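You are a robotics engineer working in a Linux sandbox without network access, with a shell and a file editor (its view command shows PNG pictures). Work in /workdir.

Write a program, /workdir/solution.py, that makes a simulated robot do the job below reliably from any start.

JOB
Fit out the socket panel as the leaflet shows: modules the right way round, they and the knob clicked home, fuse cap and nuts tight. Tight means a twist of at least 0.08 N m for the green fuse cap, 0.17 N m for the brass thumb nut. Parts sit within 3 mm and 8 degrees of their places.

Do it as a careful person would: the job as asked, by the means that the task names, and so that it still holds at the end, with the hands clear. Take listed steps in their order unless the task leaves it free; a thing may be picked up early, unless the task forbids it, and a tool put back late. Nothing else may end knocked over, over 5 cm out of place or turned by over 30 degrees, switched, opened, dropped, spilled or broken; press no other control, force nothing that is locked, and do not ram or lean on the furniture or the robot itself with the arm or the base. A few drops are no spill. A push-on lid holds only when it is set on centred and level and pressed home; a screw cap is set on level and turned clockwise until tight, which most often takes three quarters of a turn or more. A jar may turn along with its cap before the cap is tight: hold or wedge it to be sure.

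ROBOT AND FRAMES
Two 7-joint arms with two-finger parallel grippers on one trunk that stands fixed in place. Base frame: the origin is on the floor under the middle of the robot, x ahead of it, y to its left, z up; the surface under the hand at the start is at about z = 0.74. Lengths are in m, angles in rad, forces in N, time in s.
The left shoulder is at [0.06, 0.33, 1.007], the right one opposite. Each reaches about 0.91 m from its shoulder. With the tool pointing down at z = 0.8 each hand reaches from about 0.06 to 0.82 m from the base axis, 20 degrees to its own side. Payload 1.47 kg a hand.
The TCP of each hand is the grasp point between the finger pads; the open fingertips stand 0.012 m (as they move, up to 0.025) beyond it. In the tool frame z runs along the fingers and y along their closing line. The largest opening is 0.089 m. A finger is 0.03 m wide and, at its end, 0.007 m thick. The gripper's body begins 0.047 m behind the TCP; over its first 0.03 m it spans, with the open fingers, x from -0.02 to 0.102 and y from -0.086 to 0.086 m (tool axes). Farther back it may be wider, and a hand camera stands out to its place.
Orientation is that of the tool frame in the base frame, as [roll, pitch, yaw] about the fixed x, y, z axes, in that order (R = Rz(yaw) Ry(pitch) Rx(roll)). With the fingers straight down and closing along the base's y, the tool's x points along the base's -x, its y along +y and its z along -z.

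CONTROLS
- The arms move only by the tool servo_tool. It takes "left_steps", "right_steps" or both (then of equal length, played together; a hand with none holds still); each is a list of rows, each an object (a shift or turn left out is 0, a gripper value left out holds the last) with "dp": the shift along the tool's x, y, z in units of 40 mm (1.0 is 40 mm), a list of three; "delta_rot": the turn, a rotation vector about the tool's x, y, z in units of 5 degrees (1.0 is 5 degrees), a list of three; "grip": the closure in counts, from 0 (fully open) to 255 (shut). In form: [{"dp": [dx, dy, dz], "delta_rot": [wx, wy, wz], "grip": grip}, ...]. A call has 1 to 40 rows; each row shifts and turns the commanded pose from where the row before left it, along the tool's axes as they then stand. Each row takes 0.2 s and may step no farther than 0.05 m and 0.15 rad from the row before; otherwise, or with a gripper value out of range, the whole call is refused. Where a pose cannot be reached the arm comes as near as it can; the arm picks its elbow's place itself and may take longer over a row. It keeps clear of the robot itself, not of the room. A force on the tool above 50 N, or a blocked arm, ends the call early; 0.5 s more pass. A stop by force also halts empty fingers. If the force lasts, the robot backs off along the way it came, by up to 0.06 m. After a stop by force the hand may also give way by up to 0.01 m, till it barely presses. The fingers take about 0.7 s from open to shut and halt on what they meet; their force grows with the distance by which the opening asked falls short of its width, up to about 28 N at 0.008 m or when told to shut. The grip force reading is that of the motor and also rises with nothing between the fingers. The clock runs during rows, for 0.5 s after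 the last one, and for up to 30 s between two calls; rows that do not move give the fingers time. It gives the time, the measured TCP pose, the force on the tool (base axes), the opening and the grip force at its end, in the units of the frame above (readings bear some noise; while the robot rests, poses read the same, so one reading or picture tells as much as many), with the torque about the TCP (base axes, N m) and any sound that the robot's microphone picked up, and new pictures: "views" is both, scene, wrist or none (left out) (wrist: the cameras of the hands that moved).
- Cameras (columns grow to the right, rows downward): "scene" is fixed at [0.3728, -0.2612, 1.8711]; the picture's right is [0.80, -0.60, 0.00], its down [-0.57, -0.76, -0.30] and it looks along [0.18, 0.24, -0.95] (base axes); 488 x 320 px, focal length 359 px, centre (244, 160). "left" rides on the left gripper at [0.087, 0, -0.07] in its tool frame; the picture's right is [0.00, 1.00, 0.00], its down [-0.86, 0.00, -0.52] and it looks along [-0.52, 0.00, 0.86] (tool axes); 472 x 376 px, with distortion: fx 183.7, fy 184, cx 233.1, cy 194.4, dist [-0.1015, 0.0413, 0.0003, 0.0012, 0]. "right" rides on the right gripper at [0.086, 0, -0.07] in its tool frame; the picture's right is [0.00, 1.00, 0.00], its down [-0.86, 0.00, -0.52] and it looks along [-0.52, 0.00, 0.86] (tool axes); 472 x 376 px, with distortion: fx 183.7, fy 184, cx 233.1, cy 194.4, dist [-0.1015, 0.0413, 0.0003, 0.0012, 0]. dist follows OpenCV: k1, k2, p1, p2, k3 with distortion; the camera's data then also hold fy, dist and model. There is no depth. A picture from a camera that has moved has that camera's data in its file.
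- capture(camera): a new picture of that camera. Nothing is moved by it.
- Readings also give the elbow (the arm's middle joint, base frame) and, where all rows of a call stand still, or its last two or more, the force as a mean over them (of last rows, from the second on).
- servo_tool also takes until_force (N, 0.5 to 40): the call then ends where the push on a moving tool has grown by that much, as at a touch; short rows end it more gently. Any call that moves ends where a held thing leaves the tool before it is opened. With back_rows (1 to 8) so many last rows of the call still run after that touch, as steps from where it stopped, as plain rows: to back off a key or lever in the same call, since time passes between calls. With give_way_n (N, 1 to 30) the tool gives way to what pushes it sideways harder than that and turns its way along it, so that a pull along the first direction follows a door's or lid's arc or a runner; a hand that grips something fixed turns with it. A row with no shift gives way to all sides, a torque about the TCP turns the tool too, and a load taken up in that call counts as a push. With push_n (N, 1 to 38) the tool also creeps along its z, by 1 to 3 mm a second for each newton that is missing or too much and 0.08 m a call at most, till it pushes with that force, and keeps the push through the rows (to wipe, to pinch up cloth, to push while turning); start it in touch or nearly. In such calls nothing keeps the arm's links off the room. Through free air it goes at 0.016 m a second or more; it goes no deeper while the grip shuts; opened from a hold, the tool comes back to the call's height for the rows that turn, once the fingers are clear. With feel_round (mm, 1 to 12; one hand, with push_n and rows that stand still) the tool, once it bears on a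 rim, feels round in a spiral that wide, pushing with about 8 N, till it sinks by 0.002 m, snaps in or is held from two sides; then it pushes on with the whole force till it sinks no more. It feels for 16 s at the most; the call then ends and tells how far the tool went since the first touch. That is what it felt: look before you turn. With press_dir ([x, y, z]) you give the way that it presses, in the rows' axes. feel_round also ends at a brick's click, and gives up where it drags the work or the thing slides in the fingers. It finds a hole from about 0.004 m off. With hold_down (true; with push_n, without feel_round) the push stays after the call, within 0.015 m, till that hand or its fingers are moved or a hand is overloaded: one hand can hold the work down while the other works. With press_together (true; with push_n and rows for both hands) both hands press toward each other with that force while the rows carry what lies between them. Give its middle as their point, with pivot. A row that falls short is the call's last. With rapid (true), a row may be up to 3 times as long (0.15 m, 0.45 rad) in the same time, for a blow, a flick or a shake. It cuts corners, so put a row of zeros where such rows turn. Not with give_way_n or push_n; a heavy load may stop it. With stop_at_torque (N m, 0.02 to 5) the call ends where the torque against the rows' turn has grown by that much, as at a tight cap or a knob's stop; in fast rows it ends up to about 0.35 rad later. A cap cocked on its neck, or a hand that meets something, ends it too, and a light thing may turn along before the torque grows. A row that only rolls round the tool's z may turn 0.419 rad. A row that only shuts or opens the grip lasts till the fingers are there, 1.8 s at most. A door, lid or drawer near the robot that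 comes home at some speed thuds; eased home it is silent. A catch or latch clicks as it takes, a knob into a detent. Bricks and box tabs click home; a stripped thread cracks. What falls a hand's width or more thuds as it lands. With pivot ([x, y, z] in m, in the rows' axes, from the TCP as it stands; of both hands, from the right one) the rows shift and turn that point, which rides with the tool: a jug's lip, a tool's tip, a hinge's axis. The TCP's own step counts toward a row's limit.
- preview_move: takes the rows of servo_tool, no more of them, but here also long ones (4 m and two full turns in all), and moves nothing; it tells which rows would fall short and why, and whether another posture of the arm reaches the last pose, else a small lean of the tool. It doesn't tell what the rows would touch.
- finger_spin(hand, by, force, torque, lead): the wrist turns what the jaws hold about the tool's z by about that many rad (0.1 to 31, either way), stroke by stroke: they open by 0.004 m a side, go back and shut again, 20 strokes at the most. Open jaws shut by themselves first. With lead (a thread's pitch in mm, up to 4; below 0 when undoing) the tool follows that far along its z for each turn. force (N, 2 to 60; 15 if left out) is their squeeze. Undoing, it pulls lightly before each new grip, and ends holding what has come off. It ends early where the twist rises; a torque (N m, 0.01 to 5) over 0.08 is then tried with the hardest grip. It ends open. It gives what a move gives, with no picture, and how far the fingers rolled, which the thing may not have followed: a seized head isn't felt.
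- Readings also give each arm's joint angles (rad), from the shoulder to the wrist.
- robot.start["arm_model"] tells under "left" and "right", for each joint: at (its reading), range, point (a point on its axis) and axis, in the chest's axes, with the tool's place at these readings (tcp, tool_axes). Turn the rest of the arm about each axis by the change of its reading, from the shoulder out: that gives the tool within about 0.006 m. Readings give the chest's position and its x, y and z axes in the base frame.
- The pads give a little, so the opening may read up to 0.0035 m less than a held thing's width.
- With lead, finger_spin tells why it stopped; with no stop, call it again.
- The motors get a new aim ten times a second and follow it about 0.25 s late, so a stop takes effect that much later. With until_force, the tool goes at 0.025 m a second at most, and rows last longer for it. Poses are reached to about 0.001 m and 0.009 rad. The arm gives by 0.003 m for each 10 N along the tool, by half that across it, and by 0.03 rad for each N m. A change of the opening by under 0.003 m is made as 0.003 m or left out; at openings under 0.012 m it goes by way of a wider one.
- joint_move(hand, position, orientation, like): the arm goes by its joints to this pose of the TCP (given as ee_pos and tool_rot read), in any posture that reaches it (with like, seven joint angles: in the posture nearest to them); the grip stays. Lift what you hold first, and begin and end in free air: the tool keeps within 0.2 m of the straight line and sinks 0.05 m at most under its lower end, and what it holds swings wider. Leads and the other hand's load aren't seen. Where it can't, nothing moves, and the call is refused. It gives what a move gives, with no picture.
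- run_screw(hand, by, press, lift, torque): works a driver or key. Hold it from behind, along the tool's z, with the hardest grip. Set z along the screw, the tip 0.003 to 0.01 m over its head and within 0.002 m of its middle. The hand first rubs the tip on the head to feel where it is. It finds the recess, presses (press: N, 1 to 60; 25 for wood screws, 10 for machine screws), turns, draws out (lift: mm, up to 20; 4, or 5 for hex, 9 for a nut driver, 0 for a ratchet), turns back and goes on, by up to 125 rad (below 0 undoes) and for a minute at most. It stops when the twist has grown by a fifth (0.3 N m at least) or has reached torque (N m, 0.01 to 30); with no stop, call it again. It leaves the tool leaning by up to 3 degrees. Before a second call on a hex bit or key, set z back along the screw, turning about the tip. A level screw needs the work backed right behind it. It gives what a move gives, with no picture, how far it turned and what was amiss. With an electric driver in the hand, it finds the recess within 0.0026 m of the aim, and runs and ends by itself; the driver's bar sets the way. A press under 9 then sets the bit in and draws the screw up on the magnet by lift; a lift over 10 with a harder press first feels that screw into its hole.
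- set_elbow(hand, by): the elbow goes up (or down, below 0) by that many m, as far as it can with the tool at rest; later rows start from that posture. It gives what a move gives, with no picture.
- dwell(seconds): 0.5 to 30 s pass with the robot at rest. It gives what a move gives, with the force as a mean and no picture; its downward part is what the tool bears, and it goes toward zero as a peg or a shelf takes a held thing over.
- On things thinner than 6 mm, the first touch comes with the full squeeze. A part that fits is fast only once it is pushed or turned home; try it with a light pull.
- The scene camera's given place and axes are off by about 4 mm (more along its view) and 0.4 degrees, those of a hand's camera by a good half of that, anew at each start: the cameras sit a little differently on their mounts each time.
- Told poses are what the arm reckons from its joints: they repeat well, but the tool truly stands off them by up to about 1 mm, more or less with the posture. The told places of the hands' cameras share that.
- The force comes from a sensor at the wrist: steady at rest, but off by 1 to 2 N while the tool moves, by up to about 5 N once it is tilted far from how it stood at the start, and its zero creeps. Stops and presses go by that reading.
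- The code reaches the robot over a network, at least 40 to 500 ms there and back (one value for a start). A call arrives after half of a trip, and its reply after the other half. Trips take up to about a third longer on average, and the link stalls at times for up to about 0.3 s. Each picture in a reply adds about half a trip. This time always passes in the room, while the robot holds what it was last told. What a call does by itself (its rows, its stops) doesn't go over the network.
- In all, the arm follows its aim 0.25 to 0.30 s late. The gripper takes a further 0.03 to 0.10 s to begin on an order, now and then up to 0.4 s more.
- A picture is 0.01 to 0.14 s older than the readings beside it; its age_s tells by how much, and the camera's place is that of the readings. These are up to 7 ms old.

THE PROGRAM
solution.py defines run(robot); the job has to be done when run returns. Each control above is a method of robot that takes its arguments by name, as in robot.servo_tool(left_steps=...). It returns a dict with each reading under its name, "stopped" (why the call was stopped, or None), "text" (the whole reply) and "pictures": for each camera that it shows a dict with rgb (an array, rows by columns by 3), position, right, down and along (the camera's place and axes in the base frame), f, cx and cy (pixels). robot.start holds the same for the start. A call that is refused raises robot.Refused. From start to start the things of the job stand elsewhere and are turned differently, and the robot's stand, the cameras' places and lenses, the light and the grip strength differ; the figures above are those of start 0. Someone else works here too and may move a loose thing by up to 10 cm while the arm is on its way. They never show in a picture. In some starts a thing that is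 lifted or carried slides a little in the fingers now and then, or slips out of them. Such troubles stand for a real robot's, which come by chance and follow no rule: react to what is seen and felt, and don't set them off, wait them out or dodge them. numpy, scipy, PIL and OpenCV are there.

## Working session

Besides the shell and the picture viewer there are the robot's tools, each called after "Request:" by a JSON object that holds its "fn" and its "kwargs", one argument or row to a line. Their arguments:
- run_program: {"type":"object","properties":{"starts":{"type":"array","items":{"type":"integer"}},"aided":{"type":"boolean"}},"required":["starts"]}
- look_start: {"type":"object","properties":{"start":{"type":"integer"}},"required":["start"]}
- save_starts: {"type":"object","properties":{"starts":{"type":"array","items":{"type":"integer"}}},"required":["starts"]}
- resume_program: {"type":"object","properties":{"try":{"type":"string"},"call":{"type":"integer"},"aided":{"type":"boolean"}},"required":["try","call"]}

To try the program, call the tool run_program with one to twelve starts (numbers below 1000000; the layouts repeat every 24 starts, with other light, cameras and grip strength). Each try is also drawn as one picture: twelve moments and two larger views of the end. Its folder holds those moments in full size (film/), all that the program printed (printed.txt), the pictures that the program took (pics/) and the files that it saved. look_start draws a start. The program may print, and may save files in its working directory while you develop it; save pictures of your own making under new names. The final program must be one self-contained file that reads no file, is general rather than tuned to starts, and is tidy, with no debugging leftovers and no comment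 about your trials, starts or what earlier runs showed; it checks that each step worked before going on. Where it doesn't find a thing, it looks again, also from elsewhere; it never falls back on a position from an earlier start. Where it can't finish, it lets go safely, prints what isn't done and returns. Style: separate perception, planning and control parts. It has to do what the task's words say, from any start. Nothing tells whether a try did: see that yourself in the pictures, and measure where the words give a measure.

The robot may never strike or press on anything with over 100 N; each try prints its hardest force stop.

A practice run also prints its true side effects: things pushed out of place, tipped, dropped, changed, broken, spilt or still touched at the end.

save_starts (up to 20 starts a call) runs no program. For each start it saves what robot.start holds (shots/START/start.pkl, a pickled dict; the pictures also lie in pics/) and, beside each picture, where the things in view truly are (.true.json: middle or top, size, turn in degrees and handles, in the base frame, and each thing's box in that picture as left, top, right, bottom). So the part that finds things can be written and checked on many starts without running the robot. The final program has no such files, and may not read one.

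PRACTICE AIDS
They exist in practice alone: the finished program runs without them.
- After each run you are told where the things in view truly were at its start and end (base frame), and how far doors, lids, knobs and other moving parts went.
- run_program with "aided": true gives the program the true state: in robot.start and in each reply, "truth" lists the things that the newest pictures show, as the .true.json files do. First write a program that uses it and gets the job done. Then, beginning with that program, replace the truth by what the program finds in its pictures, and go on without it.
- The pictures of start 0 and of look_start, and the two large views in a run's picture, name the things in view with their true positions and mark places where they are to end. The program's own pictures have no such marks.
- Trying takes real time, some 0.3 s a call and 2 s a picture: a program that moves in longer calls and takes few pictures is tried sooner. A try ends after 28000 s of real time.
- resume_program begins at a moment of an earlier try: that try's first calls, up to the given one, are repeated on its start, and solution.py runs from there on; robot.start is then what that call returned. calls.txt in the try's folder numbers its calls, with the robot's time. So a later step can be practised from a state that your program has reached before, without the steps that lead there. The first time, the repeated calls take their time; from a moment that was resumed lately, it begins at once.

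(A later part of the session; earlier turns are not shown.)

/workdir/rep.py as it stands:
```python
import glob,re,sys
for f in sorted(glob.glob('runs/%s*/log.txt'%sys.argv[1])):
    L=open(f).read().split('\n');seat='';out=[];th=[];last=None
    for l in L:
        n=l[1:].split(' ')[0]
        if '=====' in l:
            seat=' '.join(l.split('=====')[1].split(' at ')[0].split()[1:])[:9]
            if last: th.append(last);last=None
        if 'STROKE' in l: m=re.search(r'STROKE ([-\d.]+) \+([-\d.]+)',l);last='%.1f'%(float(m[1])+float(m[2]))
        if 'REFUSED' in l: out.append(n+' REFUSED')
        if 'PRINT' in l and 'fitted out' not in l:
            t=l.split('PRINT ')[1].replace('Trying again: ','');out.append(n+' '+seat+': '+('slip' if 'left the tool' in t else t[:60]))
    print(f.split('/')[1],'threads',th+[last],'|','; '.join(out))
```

```bash
cd /workdir && python3 rep.py 032 2>&1 | cut -c1-220 | head -70; wc -l src/*.py; cat build.sh
```

```text
032_start38 threads ['19.0', '38.3', '38.0', '38.1', '38.1'] | 67 socket: the socket is not where it was.; 236 white swi: slip; 347 pilot lig: slip; 417 red switc: slip; 701 thumb nut: slip; 870 thumb nut: slip
032_start49 threads ['18.7', '38.1', '38.3', '38.3', '37.9'] | 44 socket: the socket is not where it was.
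032_start50 threads ['18.8', '38.2', '38.5', '38.3', '38.2'] | 130 timer: the timer is not where it was.; 208 white swi: slip; 744 thumb nut: slip; 857 thumb nut: slip
032_start52 threads ['18.8', '37.9', '38.4', '38.4', '38.1'] | 
032_start53 threads ['18.8', '38.2', '37.7', '38.3', '38.6'] | 314 pilot lig: the fingers did not close on the pilot light as planned.
032_start54 threads ['18.7', '37.9', '38.0', '38.1', '38.2'] | 89 socket: slip; 520 wide plat: slip
032_start63 threads ['18.8', '37.9', '37.7', '38.2', '38.3'] | 337 red switc: slip
032_start65 threads ['18.8', '38.1', '38.3', '38.1', '38.0'] | 
032_start68 threads ['18.8', '38.2', '37.7', '38.2', '38.1'] | 
   196 src/10_head.py
   143 src/15_things.py
    34 src/17_hand.py
   227 src/20_view.py
    92 src/25_panel.py
   373 src/27_parts.py
   155 src/29_bench.py
   485 src/30_plan.py
   166 src/40_control.py
   463 src/50_job.py
  2334 total
#!/bin/sh
cd /workdir; cat src/*.py > sol.py; cp sol.py solution.py
[ "$1" = dev ] && cat dev.py >> solution.py
exit 0
```

```bash
cd /workdir && cat src/10_head.py src/15_things.py src/17_hand.py
```

```text
"""Fits out the socket panel as its leaflet shows.

The file has five parts: the shapes of the things, perception, planning, control, and the job itself.
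Lengths are in metres. A thing's own frame has its origin in the middle of its foot and z up; on the
panel, x points to the row of wide bays and y to the end with the fuse holder. The mark of a module
lies on its own +x side, so a fitted module has the axes of the panel.
"""
import copy
from dataclasses import dataclass, field

import cv2
import numpy as np
from scipy import ndimage
from scipy.optimize import least_squares
from scipy.sparse.csgraph import dijkstra
from scipy.spatial import ConvexHull
from scipy.spatial.transform import Rotation

MM = 0.001
DEG = np.pi / 180
EX, EY, EZ = np.eye(3)
TABLE_Z = 0.74


# ======================================================================================================
# Geometry and shapes
# ======================================================================================================

def unit(v):
    v = np.asarray(v, float)
    return v / np.maximum(np.linalg.norm(v, axis=-1, keepdims=True), 1e-12)


def wrap(angle):
    return (angle + np.pi) % (2 * np.pi) - np.pi


def turn(vector):
    """The rotation matrix of a rotation vector."""
    return cv2.Rodrigues(np.asarray(vector, float))[0]


def turn_vector(matrix):
    return Rotation.from_matrix(matrix).as_rotvec()


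def turn_onto(a, b):
    """The smallest rotation that takes direction a onto direction b."""
    axis = np.cross(a, b)
    return turn(unit(axis) * np.arctan2(np.linalg.norm(axis), a @ b))


def angle_between(a, b):
    return float(np.arccos(np.clip(unit(a) @ unit(b), -1, 1)))


def heading(v):
    return float(np.arctan2(v[1], v[0]))


class Pose:
    """A rigid transform: rotation matrix R and position p."""

    def __init__(self, R=None, p=(0, 0, 0)):
        self.R = np.eye(3) if R is None else np.asarray(R, float)
        self.p = np.asarray(p, float)

    def __call__(self, points):
        return np.asarray(points, float) @ self.R.T + self.p

    def __mul__(self, other):
        return Pose(self.R @ other.R, self(other.p))

    def inverse(self):
        return Pose(self.R.T, -self.R.T @ self.p)

    def shifted(self, by):
        return Pose(self.R, self.p + by)

    def turned(self, R, about):
        return Pose(R @ self.R, about + R @ (self.p - about))


def level_pose(x, y, z, yaw=0.0):
    return Pose(turn(yaw * EZ), (x, y, z))


class Solid:
    """A convex body, given by its corners."""

    def __init__(self, corners):
        self.corners = np.asarray(corners, float)
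        self.hull = ConvexHull(self.corners)
        self.planes = np.unique(self.hull.equations.round(7), axis=0)

    def creases(self):
        """Yields the ends of each edge and the normals of the two faces that meet in it."""
        hull = self.hull
        for face, neighbours in enumerate(hull.neighbors):
            for k, other in enumerate(neighbours):
                normals = hull.equations[[face, other], :3]
                if other > face and normals[0] @ normals[1] < 0.9999:
                    yield self.corners[np.delete(hull.simplices[face], k)], normals

    def hides(self, points, eye):
        """Which of the points the body hides from the eye."""
        depth = points @ self.planes[:, :3].T + self.planes[:, 3] + 0.3 * MM
        rate = (eye - points) @ self.planes[:, :3].T
        cross = -depth / np.where(np.abs(rate) < 1e-9, 1e-9, rate)
        enters = np.where(rate < 0, cross, 0).max(axis=1)
        leaves = np.where(rate >= 0, cross, 1).min(axis=1)
        return np.maximum(enters, 0) < np.minimum(leaves, 1)


def rectangle(size_x, size_y, z, x=0.0, y=0.0):
    """The corners of a level rectangle, anticlockwise; sizes are given in mm, as in all shapes."""
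    signs = [(1, 1), (-1, 1), (-1, -1), (1, -1)]
    return np.array([(x + a * size_x / 2, y + b * size_y / 2, z) for a, b in signs]) * MM


def circle(diameter, z, x=0.0, y=0.0, count=24):
    a = np.arange(count) * 2 * np.pi / count
    return np.stack([x + diameter / 2 * np.cos(a), y + diameter / 2 * np.sin(a), np.full(count, z)], axis=1) * MM


def block(size_x, size_y, low, high, x=0.0, y=0.0):
    return Solid(np.vstack([rectangle(size_x, size_y, z, x, y) for z in (low, high)]))


def cylinder(diameter, low, high, x=0.0, y=0.0):
    return Solid(np.vstack([circle(diameter, z, x, y) for z in (low, high)]))


def surface_points(solids, spacing):
    """Points all over the faces of the solids."""
    points = []
    for solid in solids:
        for a, b, c in solid.corners[solid.hull.simplices]:
            count = int(max(np.linalg.norm(b - a), np.linalg.norm(c - a), np.linalg.norm(c - b)) / spacing) + 1
            i, j = np.triu_indices(count + 1)
            points.append(a + np.outer(j - i, b - a) / count + np.outer(i, c - a) / count)
    points = np.vstack(points)
    return points[np.unique(np.rint(points / spacing * 1.5), axis=0, return_index=True)[1]]


class Shape:
    """Convex solids, with outlines drawn on their upper faces, as the points along their edges.

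    An outline is a loop of corners and a shade: -1 where its inside is darker than what surrounds it,
    +1 where it is lighter, 0 where either may be.
    """

    def __init__(self, solids, outlines=(), spacing=2.5 * MM, edges=None):
        self.solids = list(solids)
        self.corners = np.vstack([solid.corners for solid in self.solids])
        self.low, self.high = self.corners.min(axis=0), self.corners.max(axis=0)
        self.centre = (self.low + self.high) / 2
        if edges is None:
            rows = []
            for solid in self.solids:
                for ends, normals in solid.creases():
                    rows += self._sample(ends, normals, 0, spacing)
            for loop, shade in outlines:
                for ends in zip(loop, np.roll(loop, -1, axis=0)):
                    rows += self._sample(ends, (EZ, EZ), shade, spacing)
            edges = [np.array(column) for column in zip(*rows)]
        self.points, self.along, self.face_a, self.face_b, self.shade = edges
        bend = (self.face_a * self.face_b).sum(axis=1)
        self.rounded = (bend > 0.9) & (bend < 0.99999)

    @staticmethod
    def _sample(ends, normals, shade, spacing):
        a, b = ends
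        count = max(1, round(np.linalg.norm(b - a) / spacing))
        return [(a + (b - a) * (k + 0.5) / count, unit(b - a), *normals, shade) for k in range(count)]

    @classmethod
    def joined(cls, members, near, radius):
        """One shape of several shapes at their poses, with only the edges within radius of a point."""
        solids = [Solid(pose(solid.corners)) for shape, pose in members for solid in shape.solids]
        edges = [(pose(s.points), s.along @ pose.R.T, s.face_a @ pose.R.T, s.face_b @ pose.R.T, s.shade)
                 for s, pose in members]
        edges = [np.concatenate(column) for column in zip(*edges)]
        keep = np.linalg.norm(edges[0] - near, axis=1) < radius
        return cls(solids, edges=[column[keep] for column in edges])

    def seen_from(self, eye):
        """The indices of the edge points that show from the eye, which is given in the shape's frame."""
        sight = unit(eye - self.points)
        a, b = (sight * self.face_a).sum(axis=1), (sight * self.face_b).sum(axis=1)
        index = np.flatnonzero(np.where(self.rounded, a * b < 0, np.maximum(a, b) > 0.12))
        if len(self.solids) > 1:
            for solid in self.solids:
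                index = index[~solid.hides(self.points[index], eye)]
        return index

@dataclass(eq=False)
class Kind:
    """A kind of part.

    colour is in units of the bench top's. marks are the discs (x, y, diameter, shade) on its face, at
    height face; bore is the diameter of a hole in its foot alone. While it is being fitted, the fingers
    must stay grip_height over its foot.
    """
    name: str
    solids: list
    colour: tuple
    grip_height: float
    marks: list = ()
    face: float = 0.0
    windows: list = ()
    round: bool = False
    bore: float = 0.0

    def __post_init__(self):
        outlines = [(circle(size, self.face, x, y, 12), shade) for x, y, size, shade in self.marks if size > 5]
        outlines += [(loop, 0) for loop in self.windows]
        self.shape = Shape(self.solids, outlines, spacing=(4 if self.windows else 2) * MM)
        self.body = Shape(self.solids[:1])
        self.size = self.body.high - self.body.low
        self.skin = surface_points(self.solids[:1], (12 if self.windows else 8) * MM)


def switch(name, colour):
    rocker = np.vstack([rectangle(24, 15, 31), rectangle(24, 15, 33.4) + np.outer([-1, 1, 1, -1], 1.5 * MM * EZ)])
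    return Kind(name, [block(32, 22, 0, 31), Solid(rocker)], colour, 19, [(7, 0, 6.5, -1)], 32.6)


PANEL_HEIGHT, BAY_DEPTH, PLATE_THICKNESS = 30, 16, 8
WIDE_ROW, NARROW_ROW = 33.5, -33.5
COLUMNS = [142.5 - 57 * k for k in range(6)]
STUDS = [(x, y) for y in (-190, 190) for x in (NARROW_ROW, WIDE_ROW)]
BAYS = ([rectangle(42.8, 42.8, PANEL_HEIGHT, WIDE_ROW, y) for y in COLUMNS[1:]]
        + [rectangle(32.8, 22.8, PANEL_HEIGHT, NARROW_ROW, y) for y in COLUMNS[:1] + COLUMNS[2:]]
        + [circle(18.6, PANEL_HEIGHT, NARROW_ROW, COLUMNS[1])])
PANEL = Shape([block(138, 420, 0, PANEL_HEIGHT), cylinder(18.4, PANEL_HEIGHT, 48, WIDE_ROW, COLUMNS[0])],
              [(loop, -1) for loop in BAYS], spacing=3 * MM)
PANEL_FITTINGS = Shape([cylinder(6, PANEL_HEIGHT, 50, x, y) for x, y in STUDS]
                       + [block(24, 464, 0, 8), block(12, 36, 0, 22, 30, -226)])
RACK = Shape([block(160, 9, 0, 12, 42, y) for y in (-113, 113)] + [block(12, 220, 0, 6, 42)])

WHITE, CREAM = (1.25, 1.23, 1.22), (1.16, 1.08, 0.9)
MODULE_BODY = block(42, 42, 0, 32)
DIAL = [(r * np.cos(a), r * np.sin(a), 2.2, 1) for a in np.arange(-135, 136, 27) * DEG for r in (14.7, 17.3)]
ROUND_THE_SHAFT = cylinder(10, 30, 44)
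PORTS = [(x, y, 5, -0.5) for x in (3.5, -7.5) for y in (-5, 0, 5)]
STUD_HOLES = [circle(7, PLATE_THICKNESS, 0, y, 8) for y in (-190, 190)]

SOCKET = Kind("socket", [MODULE_BODY], WHITE, 19, [(10, 0, 8, -1), (-8, 9, 5.6, -1), (-8, -9, 5.6, -1)], 32)
CHARGER = Kind("charger", [MODULE_BODY], (0.43, 0.47, 0.57), 19, PORTS + [(14, 0, 5, 1)], 32)
TIMER = Kind("timer", [MODULE_BODY, cylinder(6, 32, 42)], (0.23, 0.4, 0.68), 19, DIAL, 32)
WHITE_SWITCH = switch("white switch", WHITE)
RED_SWITCH = switch("red switch", (0.82, 0.24, 0.24))
PILOT = Kind("pilot light", [Solid(np.vstack([circle(18, 0), circle(18, 29.5), circle(12, 33)]))],
             (1.0, 0.6, 0.24), 18.5, round=True)
KNOB = Kind("timer knob", [cylinder(24, 0, 16)], (0.26, 0.28, 0.32), 3, round=True, bore=7)
FUSE = Kind("fuse", [cylinder(6, 0, 32)], (1.15, 1.07, 1.0), 20.5, round=True)
FUSE_STAND = Kind("fuse stand", [block(40, 40, 0, 14), cylinder(6, 14, 36)], (0.78, 0.62, 0.42), 3)
FUSE_IN_STAND = Pose(p=4 * MM * EZ)
CAP = Kind("fuse cap", [cylinder(24.8, 0, 27.5)], (0.22, 0.54, 0.34), 12, round=True, bore=19)
NUT = Kind("thumb nut", [cylinder(24.8, 0, 13)], (0.68, 0.55, 0.19), 3, round=True)
NARROW_PLATE = Kind("narrow plate", [block(46, 410, 0, PLATE_THICKNESS)], CREAM, 1, windows=(
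    [rectangle(34, 24, PLATE_THICKNESS, 0, y) for y in COLUMNS[:1] + COLUMNS[2:]]
    + [circle(20, PLATE_THICKNESS, 0, COLUMNS[1])] + STUD_HOLES))
WIDE_PLATE = Kind("wide plate", [block(56, 410, 0, PLATE_THICKNESS)], CREAM, 1, windows=(
    [rectangle(44, 44, PLATE_THICKNESS, 0, y) for y in COLUMNS[1:]]
    + [circle(28, PLATE_THICKNESS, 0, COLUMNS[0])] + STUD_HOLES))
PLATES = (NARROW_PLATE, WIDE_PLATE)


@dataclass(eq=False)
class Part:
    """A part where it was last seen.

    sure tells that its way round is known, perched that it has fallen onto or against something.
    stand is the part that it stands in.
    """
    kind: Kind
    pose: Pose
    match: float = 1.0
    sure: bool = False
    views: list = field(default_factory=list)
    perched: bool = False
    stand: object = None

    @property
    def centre(self):
        return self.pose(self.kind.body.centre)

    @property
    def corners(self):
        return self.pose(self.kind.shape.corners)

    @property
    def upright(self):
        return self.pose.R[2, 2] > 0.9


@dataclass(eq=False)
class Seat:
    """A place of the leaflet, in mm in the panel's frame.

    The part's foot passes rim on its way in and ends at foot; within entered of that it has found its way.
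    A thread has so many turns of this pitch, and is tight at this torque.
    """
    kind: Kind
    x: float
    y: float
    foot: float
    rim: float
    entered: float
    fastening: str
    torque: float = 0.0
    pitch: float = 0.0
    turns: int = 0

    @property
    def pose(self):
        return Pose(p=np.array([self.x, self.y, self.foot]) * MM)

    def __str__(self):
        return f"the {self.kind.name} at {self.y:.0f} mm in the {'wide' if self.x > 0 else 'narrow'} row"


def bay(kind, row, column):
    return Seat(kind, row, COLUMNS[column], PANEL_HEIGHT - BAY_DEPTH, PANEL_HEIGHT, 12, "click")


LEAFLET = ([bay(SOCKET, WIDE_ROW, column) for column in (2, 3, 4)]
           + [bay(CHARGER, WIDE_ROW, 5), bay(TIMER, WIDE_ROW, 1)]
           + [bay(WHITE_SWITCH, NARROW_ROW, column) for column in (5, 4, 3, 2)]
           + [bay(PILOT, NARROW_ROW, 1), bay(RED_SWITCH, NARROW_ROW, 0)]
           + [Seat(KNOB, WIDE_ROW, COLUMNS[1], 47, 56, 6, "click"),
              Seat(FUSE, WIDE_ROW, COLUMNS[0], 30, 48, 9, "loose"),
              Seat(CAP, WIDE_ROW, COLUMNS[0], 39, 62, 7.5, "thread", 0.08, 2, 3),
              Seat(NARROW_PLATE, NARROW_ROW, 0, 30, 50, 2.5, "loose"),
              Seat(WIDE_PLATE, WIDE_ROW, 0, 30, 67, 2.5, "loose")]
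           + [Seat(NUT, x, y, 38, 50, 14, "thread", 0.17, 0.8, 6) for x, y in STUDS])


FULL_OPENING = 0.0887


def fingertip(opening):
    """How far the fingertips stand beyond the TCP at this opening."""
    return float(np.interp(opening / MM, [0, 10, 30, 40, 51, 61, 75, 89],
                           [24.5, 25.4, 25.3, 24.3, 23.0, 21.4, 17.4, 12.4])) * MM


def finger_solids(opening, _known={}):
    """The fingers and their links in the tool's frame."""
    key = round(opening / MM * 2)
    if key not in _known:
        gap, tip = key / 4, fingertip(opening) / MM
        _known[key] = []
        for side in (-1, 1):
            link = [rectangle(32, 20, tip - 42, 0, side * (gap + 10)), rectangle(40, 50, -47, 0, side * 40)]
            _known[key] += [block(30, 7, tip - 18, tip, 0, side * (gap + 3.5)),
                            block(30, 14, tip - 42, tip - 18, 0, side * (gap + 7)), Solid(np.vstack(link))]
    return _known[key]


HAND_BODY = surface_points([block(44, 172, -77, -47), block(48, 56, -100, -47, 82), block(80, 130, -150, -77),
                            cylinder(100, -300, -150)], 22 * MM)


def finger_points(opening, _known={}):
    key = round(opening / MM)
    if key not in _known:
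        solids = finger_solids(key * MM)
        edges = Shape(solids[0:2] + solids[3:5], spacing=5 * MM)
        _known[key] = np.vstack([edges.points, edges.corners, solids[2].corners, solids[5].corners])
    return _known[key]
```

```bash
cd /workdir && cat src/20_view.py src/25_panel.py
```

```text
# ======================================================================================================
# Perception
# ======================================================================================================

HAND_ROW = 328  # below this row a hand camera sees only the gripper's body
RIDGE = 10000


def made_once(method):
    """Makes a property of a view that is worked out when it is first used, and is shared with its copies."""
    def get(view):
        if method not in view.made:
            view.made[method] = method(view)
        return view.made[method]

    return property(get)


def sample(image, pixels):
    """The image's values at the pixels, interpolated; zero outside of it."""
    flat = np.ascontiguousarray(pixels, np.float32).reshape(-1, 2)
    count = len(flat)
    padded = np.zeros((count // 1024 + 1, 1024, 2), np.float32)
    padded.reshape(-1, 2)[:count] = flat
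    values = cv2.remap(image, padded, None, cv2.INTER_LINEAR).reshape(-1, *image.shape[2:])
    return np.float32(values[:count]).reshape(pixels.shape[:-1] + image.shape[2:])


class View:
    """A picture with its camera. The mount is the camera's error of place and axes, in its own frame.

    The picture and the images made from it are kept as scaled 16-bit numbers, which take little memory.
    """

    def __init__(self, picture, mount=None, tool=None, opening=None):
        u, _, vt = np.linalg.svd(np.column_stack([picture[k] for k in ("right", "down", "along")]))
        self.told = Pose(u @ vt, picture["position"])
        self.focal = np.array([picture["f"], picture.get("fy", picture["f"])], float)
        self.middle = np.array([picture["cx"], picture["cy"]], float) - 0.5
        self.dist = np.asarray(picture.get("dist", np.zeros(5)), float)
        self.image = np.asarray(picture["rgb"], np.int16) * 128
        self.fingers = [] if tool is None else [(solid, tool) for solid in finger_solids(opening)]
        self.tool, self.screens = tool, self.fingers
        self.set_mount(np.zeros(6) if mount is None else mount)
        smooth = cv2.GaussianBlur(np.float32(self.image), (0, 0), 0.6)
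        self.slopes = np.int16([np.rint(cv2.Scharr(smooth, -1, 1 - k, k) / 32) for k in (0, 1)])
        self.noise = float(np.percentile(self.steepness(), 40))
        self.made = {}

    def steepness(self):
        return np.sqrt((np.float32(self.slopes) ** 2).sum(axis=0).mean(axis=2))

    def set_mount(self, mount):
        self.pose = self.told * Pose(turn(mount[3:]), mount[:3])
        self.eye = self.pose.p

    def project(self, points):
        local = (np.asarray(points, float) - self.eye) @ self.pose.R
        depth = np.maximum(local[..., 2], 1e-3)
        x, y = np.clip(local[..., 0] / depth, -3, 3), np.clip(local[..., 1] / depth, -3, 3)
        k1, k2, p1, p2, k3 = self.dist
        r2 = x * x + y * y
        radial = 1 + r2 * (k1 + r2 * (k2 + r2 * k3))
        bent = np.stack([x * radial + 2 * p1 * x * y + p2 * (r2 + 2 * x * x),
                         y * radial + 2 * p2 * x * y + p1 * (r2 + 2 * y * y)], axis=-1)
        return self.middle + self.focal * bent

    def outline(self, points):
        return cv2.convexHull(np.rint(self.project(points)).astype(np.int32))

    def covered_by(self, shapes, margin):
        """An image that tells where the shapes show at their poses, or within margin pixels."""
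        covered = np.zeros(self.image.shape[:2], np.uint8)
        for shape, pose in shapes:
            for solid in shape.solids:
                cv2.fillConvexPoly(covered, self.outline(pose(solid.corners)), 1)
        return cv2.dilate(covered, np.ones((2 * margin + 1,) * 2, np.uint8)) > 0

    def pixel_size(self, points):
        return np.linalg.norm(points - self.eye, axis=-1) / self.focal[0]

    def inside(self, pixels, border=3):
        height, width = self.image.shape[:2]
        u, v = pixels[..., 0], pixels[..., 1]
        return (u > border) & (v > border) & (u < width - 1 - border) & (v < height - 1 - border)

    def behind(self, shapes):
        """The same view, knowing that these shapes at their poses hide what lies behind them."""
        view = copy.copy(self)
        view.screens = self.screens + [(solid, pose) for shape, pose in shapes for solid in shape.solids]
        return view

    def shows(self, points, pixels):
        """Which of the points are in the picture and not hidden by the camera's own hand or a known thing."""
        shown = self.inside(pixels)
        if self.tool is not None:
            shown &= pixels[..., 1] < HAND_ROW
        for solid, pose in self.screens:
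            back = pose.inverse()
            shown &= ~solid.hides(back(points), back(self.eye))
        return shown

    @made_once
    def open_area(self):
        """An image that is 255 where the camera's own hand does not cover the picture."""
        area = np.full(self.image.shape[:2], 255, np.uint8)
        if self.tool is not None:
            area[HAND_ROW:] = 0
        for solid, pose in self.fingers:
            cv2.fillConvexPoly(area, self.outline(pose(solid.corners)), 0)
        return cv2.erode(area, np.ones((13, 13), np.uint8))

    def is_open(self, pixels):
        return sample(self.open_area, pixels) > 252

    @made_once
    def bench_colour(self):
        pixels = self.project(Grid(15 * MM, (0.3, -0.45), (0.85, 0.5)).at_height(TABLE_Z))
        values = sample(self.image, pixels)[self.is_open(pixels)]
        if len(values) < 20:
            values = np.float32(self.image[::8, ::8]).reshape(-1, 3)
        low, high = np.percentile(values.mean(axis=1), [55, 90])
        return np.maximum(np.median(values[(values.mean(axis=1) >= low) & (values.mean(axis=1) <= high)], axis=0), 1)

    @made_once
    def local_gain(self):
        """An image, a quarter the size, of the gains that take soft shadows and tinted light off the bench top."""
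        colours = cv2.blur(self.colours(), (3, 3))[::4, ::4]
        light = colours.mean(axis=2)
        bare = (np.ptp(colours, axis=2) < 0.19 * light) & (light > 0.6) & (light < 1.12)
        bare = np.dstack([bare & (self.open_area[::4, ::4] > 0)] * 3)
        share, shade = (cv2.GaussianBlur(np.float32(a), (0, 0), 5) for a in (bare, bare * colours))
        return (share + 0.1) / (shade + 0.095)

    def colours(self, pixels=None):
        """The picture, or these pixels of it, in units of the bench top's colour."""
        return (self.image if pixels is None else sample(self.image, pixels)) / self.bench_colour

    @made_once
    def ridges(self):
        """The picture's structure tensor, sharp and softened, scaled to about RIDGE on every clear edge's crest."""
        u, v = np.float32(self.slopes)
        tensor = np.dstack([(u * u).mean(axis=2), (u * v).mean(axis=2), (v * v).mean(axis=2)])
        peak = cv2.dilate(tensor[..., 0] + tensor[..., 2], np.ones((3, 3), np.uint8))
        tensor *= RIDGE / (peak + (2.2 * self.noise) ** 2 + 1)[..., None]
        return np.int16(tensor), np.int16(cv2.GaussianBlur(tensor, (0, 0), 0.8))

    def edge_strength(self, pixels, normals, soft=False):
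        tensor = sample(self.ridges[soft], pixels) / RIDGE
        a, b = normals[..., 0], normals[..., 1]
        return tensor[..., 0] * a * a + 2 * tensor[..., 1] * a * b + tensor[..., 2] * b * b

    def nearest_edges(self, pixels, normals, shade, reach):
        """For each pixel, how far along its normal the best fitting edge lies, and how clear that is."""
        steps = np.arange(-np.ceil(2 * reach) - 1, np.ceil(2 * reach) + 2) / 2
        line = pixels[:, None] + steps[:, None] * normals[:, None]
        slope = sum(sample(self.slopes[k], line) * normals[:, None, k, None] for k in (0, 1))
        size = np.sqrt((slope ** 2).mean(axis=2))
        size[slope.mean(axis=2) * shade[:, None] < 0] = 0
        before, here, after = size[:, :-2], size[:, 1:-1], size[:, 2:]
        clear = here ** 2 / (here ** 2 + (3 * self.noise) ** 2) * ((here >= before) & (here > after))
        merit = clear * (here / (here.max(axis=1, keepdims=True) + 1e-6)) ** 0.3
        merit *= np.exp(-0.5 * (steps[1:-1] / reach) ** 2)
        pick = np.arange(len(pixels)), merit.argmax(axis=1)
        curve = np.minimum(before[pick] - 2 * here[pick] + after[pick], -1e-6)
        offset = steps[1:-1][pick[1]] + np.clip(0.25 * (before[pick] - after[pick]) / curve, -0.25, 0.25)
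        return offset, clear[pick]


def edges_in_view(shape, pose, view):
    """The shape's edge points that the view shows: their places, pixels, normals in the picture and shades."""
    index = shape.seen_from(pose.inverse()(view.eye))
    points = pose(shape.points[index])
    pixels = view.project(points)
    shown = view.shows(points, pixels)
    index, points, pixels = index[shown], points[shown], pixels[shown]
    along = unit(view.project(points + 0.2 * MM * shape.along[index] @ pose.R.T) - pixels)
    return points, pixels, np.stack([along[:, 1], -along[:, 0]], axis=1), shape.shade[index]


def slide_search(shape, pose, views, radius, step=2 * MM, ways=(EX, EY)):
    """Slides the pose along the ways, by up to radius; gives the best match of edges and the pose where it is."""
    shifts = np.mgrid[(slice(-radius, radius + 1e-6, step),) * len(ways)].reshape(len(ways), -1).T
    shifts = shifts[np.linalg.norm(shifts, axis=1) <= radius * 1.1]
    total, count = np.zeros(len(shifts)), 3
    for view in views:
        points, pixels, normals, _ = edges_in_view(shape, pose, view)
        if len(points):
            rate = np.stack([view.project(points + MM * way) - pixels for way in ways]) / MM
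            total += view.edge_strength(pixels + np.tensordot(shifts, rate, 1), normals, soft=True).sum(axis=1)
            count += len(points)
    return total.max() / count, pose.shifted(shifts[total.argmax()] @ np.array(ways))


def fit_pose(shape, pose, views, spread, reaches=(3, 2, 1.5, 1.2), axes=np.eye(3)):
    """Moves the pose until the shape's edges lie on those of the views.

    spread is how far the pose may be off, in three shifts and three turns along the given axes.
    """
    moved = np.zeros(6)
    for reach in reaches:
        centre = pose(shape.centre)
        matrix, vector = np.diag(1 / np.square(spread)), -moved / np.square(spread)
        for view in views:
            points, pixels, normals, shade = edges_in_view(shape, pose, view)
            if len(points) == 0:
                continue
            offset, clear = view.nearest_edges(pixels, normals, shade, reach)
            rate = np.stack([((view.project(points + 0.1 * MM * axis) - pixels) * normals).sum(axis=1)
                             for axis in axes.T], axis=1) / (0.1 * MM)
            rate = np.hstack([rate, np.cross((points - centre) @ axes, rate)])
            weight = clear / (1 + (offset / (0.5 * reach)) ** 2) ** 2
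            matrix = matrix + rate.T @ (rate * weight[:, None])
            vector = vector + rate.T @ (weight * offset)
        step = np.linalg.solve(matrix, vector)
        moved += step
        pose = pose.turned(turn(axes @ step[3:]), centre).shifted(axes @ step[:3])
    return pose


def edge_match(shape, pose, views, soft=False):
    """The share, from 0 to 1, of the shape's edges that the views bear out."""
    strengths = [view.edge_strength(*edges_in_view(shape, pose, view)[1:3], soft) for view in views]
    strengths = np.concatenate(strengths + [[]])
    return float(strengths.sum() / (len(strengths) + 3))


class Grid:
    """A level grid over the bench."""

    def __init__(self, cell, low=(0.2, -0.75), high=(1.1, 0.85)):
        self.cell, self.low = cell, np.array(low)
        x, y = np.meshgrid(*(np.arange(a, b, cell) for a, b in zip(low, high)), indexing="ij")
        self.xy = np.dstack([x, y])
        self.shape = x.shape

    def at_height(self, z):
        return np.dstack([self.xy, np.full(self.shape, z)])

    def index(self, points):
        cells = np.rint((points[..., :2] - self.low) / self.cell).astype(int)
        return np.clip(cells[..., 0], 0, self.shape[0] - 1), np.clip(cells[..., 1], 0, self.shape[1] - 1)

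    def outline(self, points):
        """The convex outline of the points, in the form that OpenCV draws with shift=4."""
        cells = (points[:, 1::-1] - self.low[::-1]) / self.cell
        return cv2.convexHull(np.rint(cells * 16).astype(np.int32))


def find_slab(views, masks, shape, windows, z):
    """The level pose of the long shape whose top, at height z, stands out most in the masks of the views."""
    grid = Grid(3 * MM)
    total, count = np.zeros(grid.shape, np.float32), np.full(grid.shape, 0.3, np.float32)
    for view in views:
        pixels = view.project(grid.at_height(z))
        seen = view.is_open(pixels)
        total += seen * (sample(masks[view], pixels) - 0.5)
        count += seen
    best = -np.inf, None
    offsets = np.dstack(np.mgrid[-85:86, -85:86]) * grid.cell
    for yaw in np.arange(-35, 35.1, 1.0) * DEG:
        local = offsets @ turn(yaw * EZ)[:2, :2]
        beyond = (np.abs(local) - shape.high[:2]).max(axis=2)
        kernel = (beyond < 0) - 1.0 * ((beyond >= 0) & (beyond < 12 * MM))
        for loop in windows:
            kernel[((local > loop.min(axis=0)[:2]) & (local < loop.max(axis=0)[:2])).all(axis=2)] = -1
        response = cv2.filter2D((total / count).astype(np.float32), -1, kernel.astype(np.float32))
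        at = np.unravel_index(response.argmax(), grid.shape)
        if response[at] > best[0]:
            best = response[at], level_pose(*grid.xy[at], 0, yaw)
    return best[1]


def level_spread(shift, yaw, height=1e-5):
    return np.array([shift, shift, height, 1e-5, 1e-5, yaw])


def settle_slab(shape, rough, views):
    """Fits a long level shape whose pose is known to about 15 mm and 2 degrees."""
    tries = [slide_search(shape, rough.turned(turn(yaw * DEG * EZ), rough.p), views, 16 * MM)
             for yaw in np.arange(-3, 3.1, 0.5)]
    return fit_pose(shape, max(tries, key=lambda t: t[0])[1], views, level_spread(3 * MM, DEG), (3, 2, 2))


def find_panel(views):
    """The panel's pose from views of the whole bench, or None."""
    dark = {view: np.float32(view.colours().mean(axis=2) < 0.58) for view in views}
    rough = find_slab(views, dark, PANEL, (), TABLE_Z + 25 * MM)
    pose = settle_slab(PANEL, rough.shifted(TABLE_Z * EZ), views)
    return pose if edge_match(PANEL, pose, views) > 0.25 else None


def calibrate(views, panel):
    """Finds the error of a hand camera's mount from views of the panel with the hand turned several ways."""
    panel = settle_slab(PANEL, panel, views)
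    state = np.r_[np.zeros(6), panel.p[:2], heading(panel.R[:, 0])]

    def apply(x):
        for view in views:
            view.set_mount(x[:6])
        return level_pose(x[6], x[7], TABLE_Z, x[8])

    def misfit(x):
        pose = apply(x)
        rows = [((view.project(pose(points)) - found) * normals).sum(axis=1) * weight
                for view, points, found, normals, weight in matches]
        return np.concatenate(rows + [x[:3] / (4 * MM), x[3:6] / (0.5 * DEG)])

    for reach in (5, 4, 3, 2, 1.5, 1.5):
        pose, matches = apply(state), []
        for view in views:
            points, pixels, normals, shade = edges_in_view(PANEL, pose, view)
            offset, clear = view.nearest_edges(pixels, normals, shade, reach)
            weight = clear * np.where(shade == 0, 0.4, 1)
            matches.append((view, pose.inverse()(points), pixels + normals * offset[:, None], normals, weight))
        state = least_squares(misfit, state, loss="cauchy", f_scale=reach / 4, x_scale=MM, max_nfev=10).x
    return state[:6], apply(state)
```

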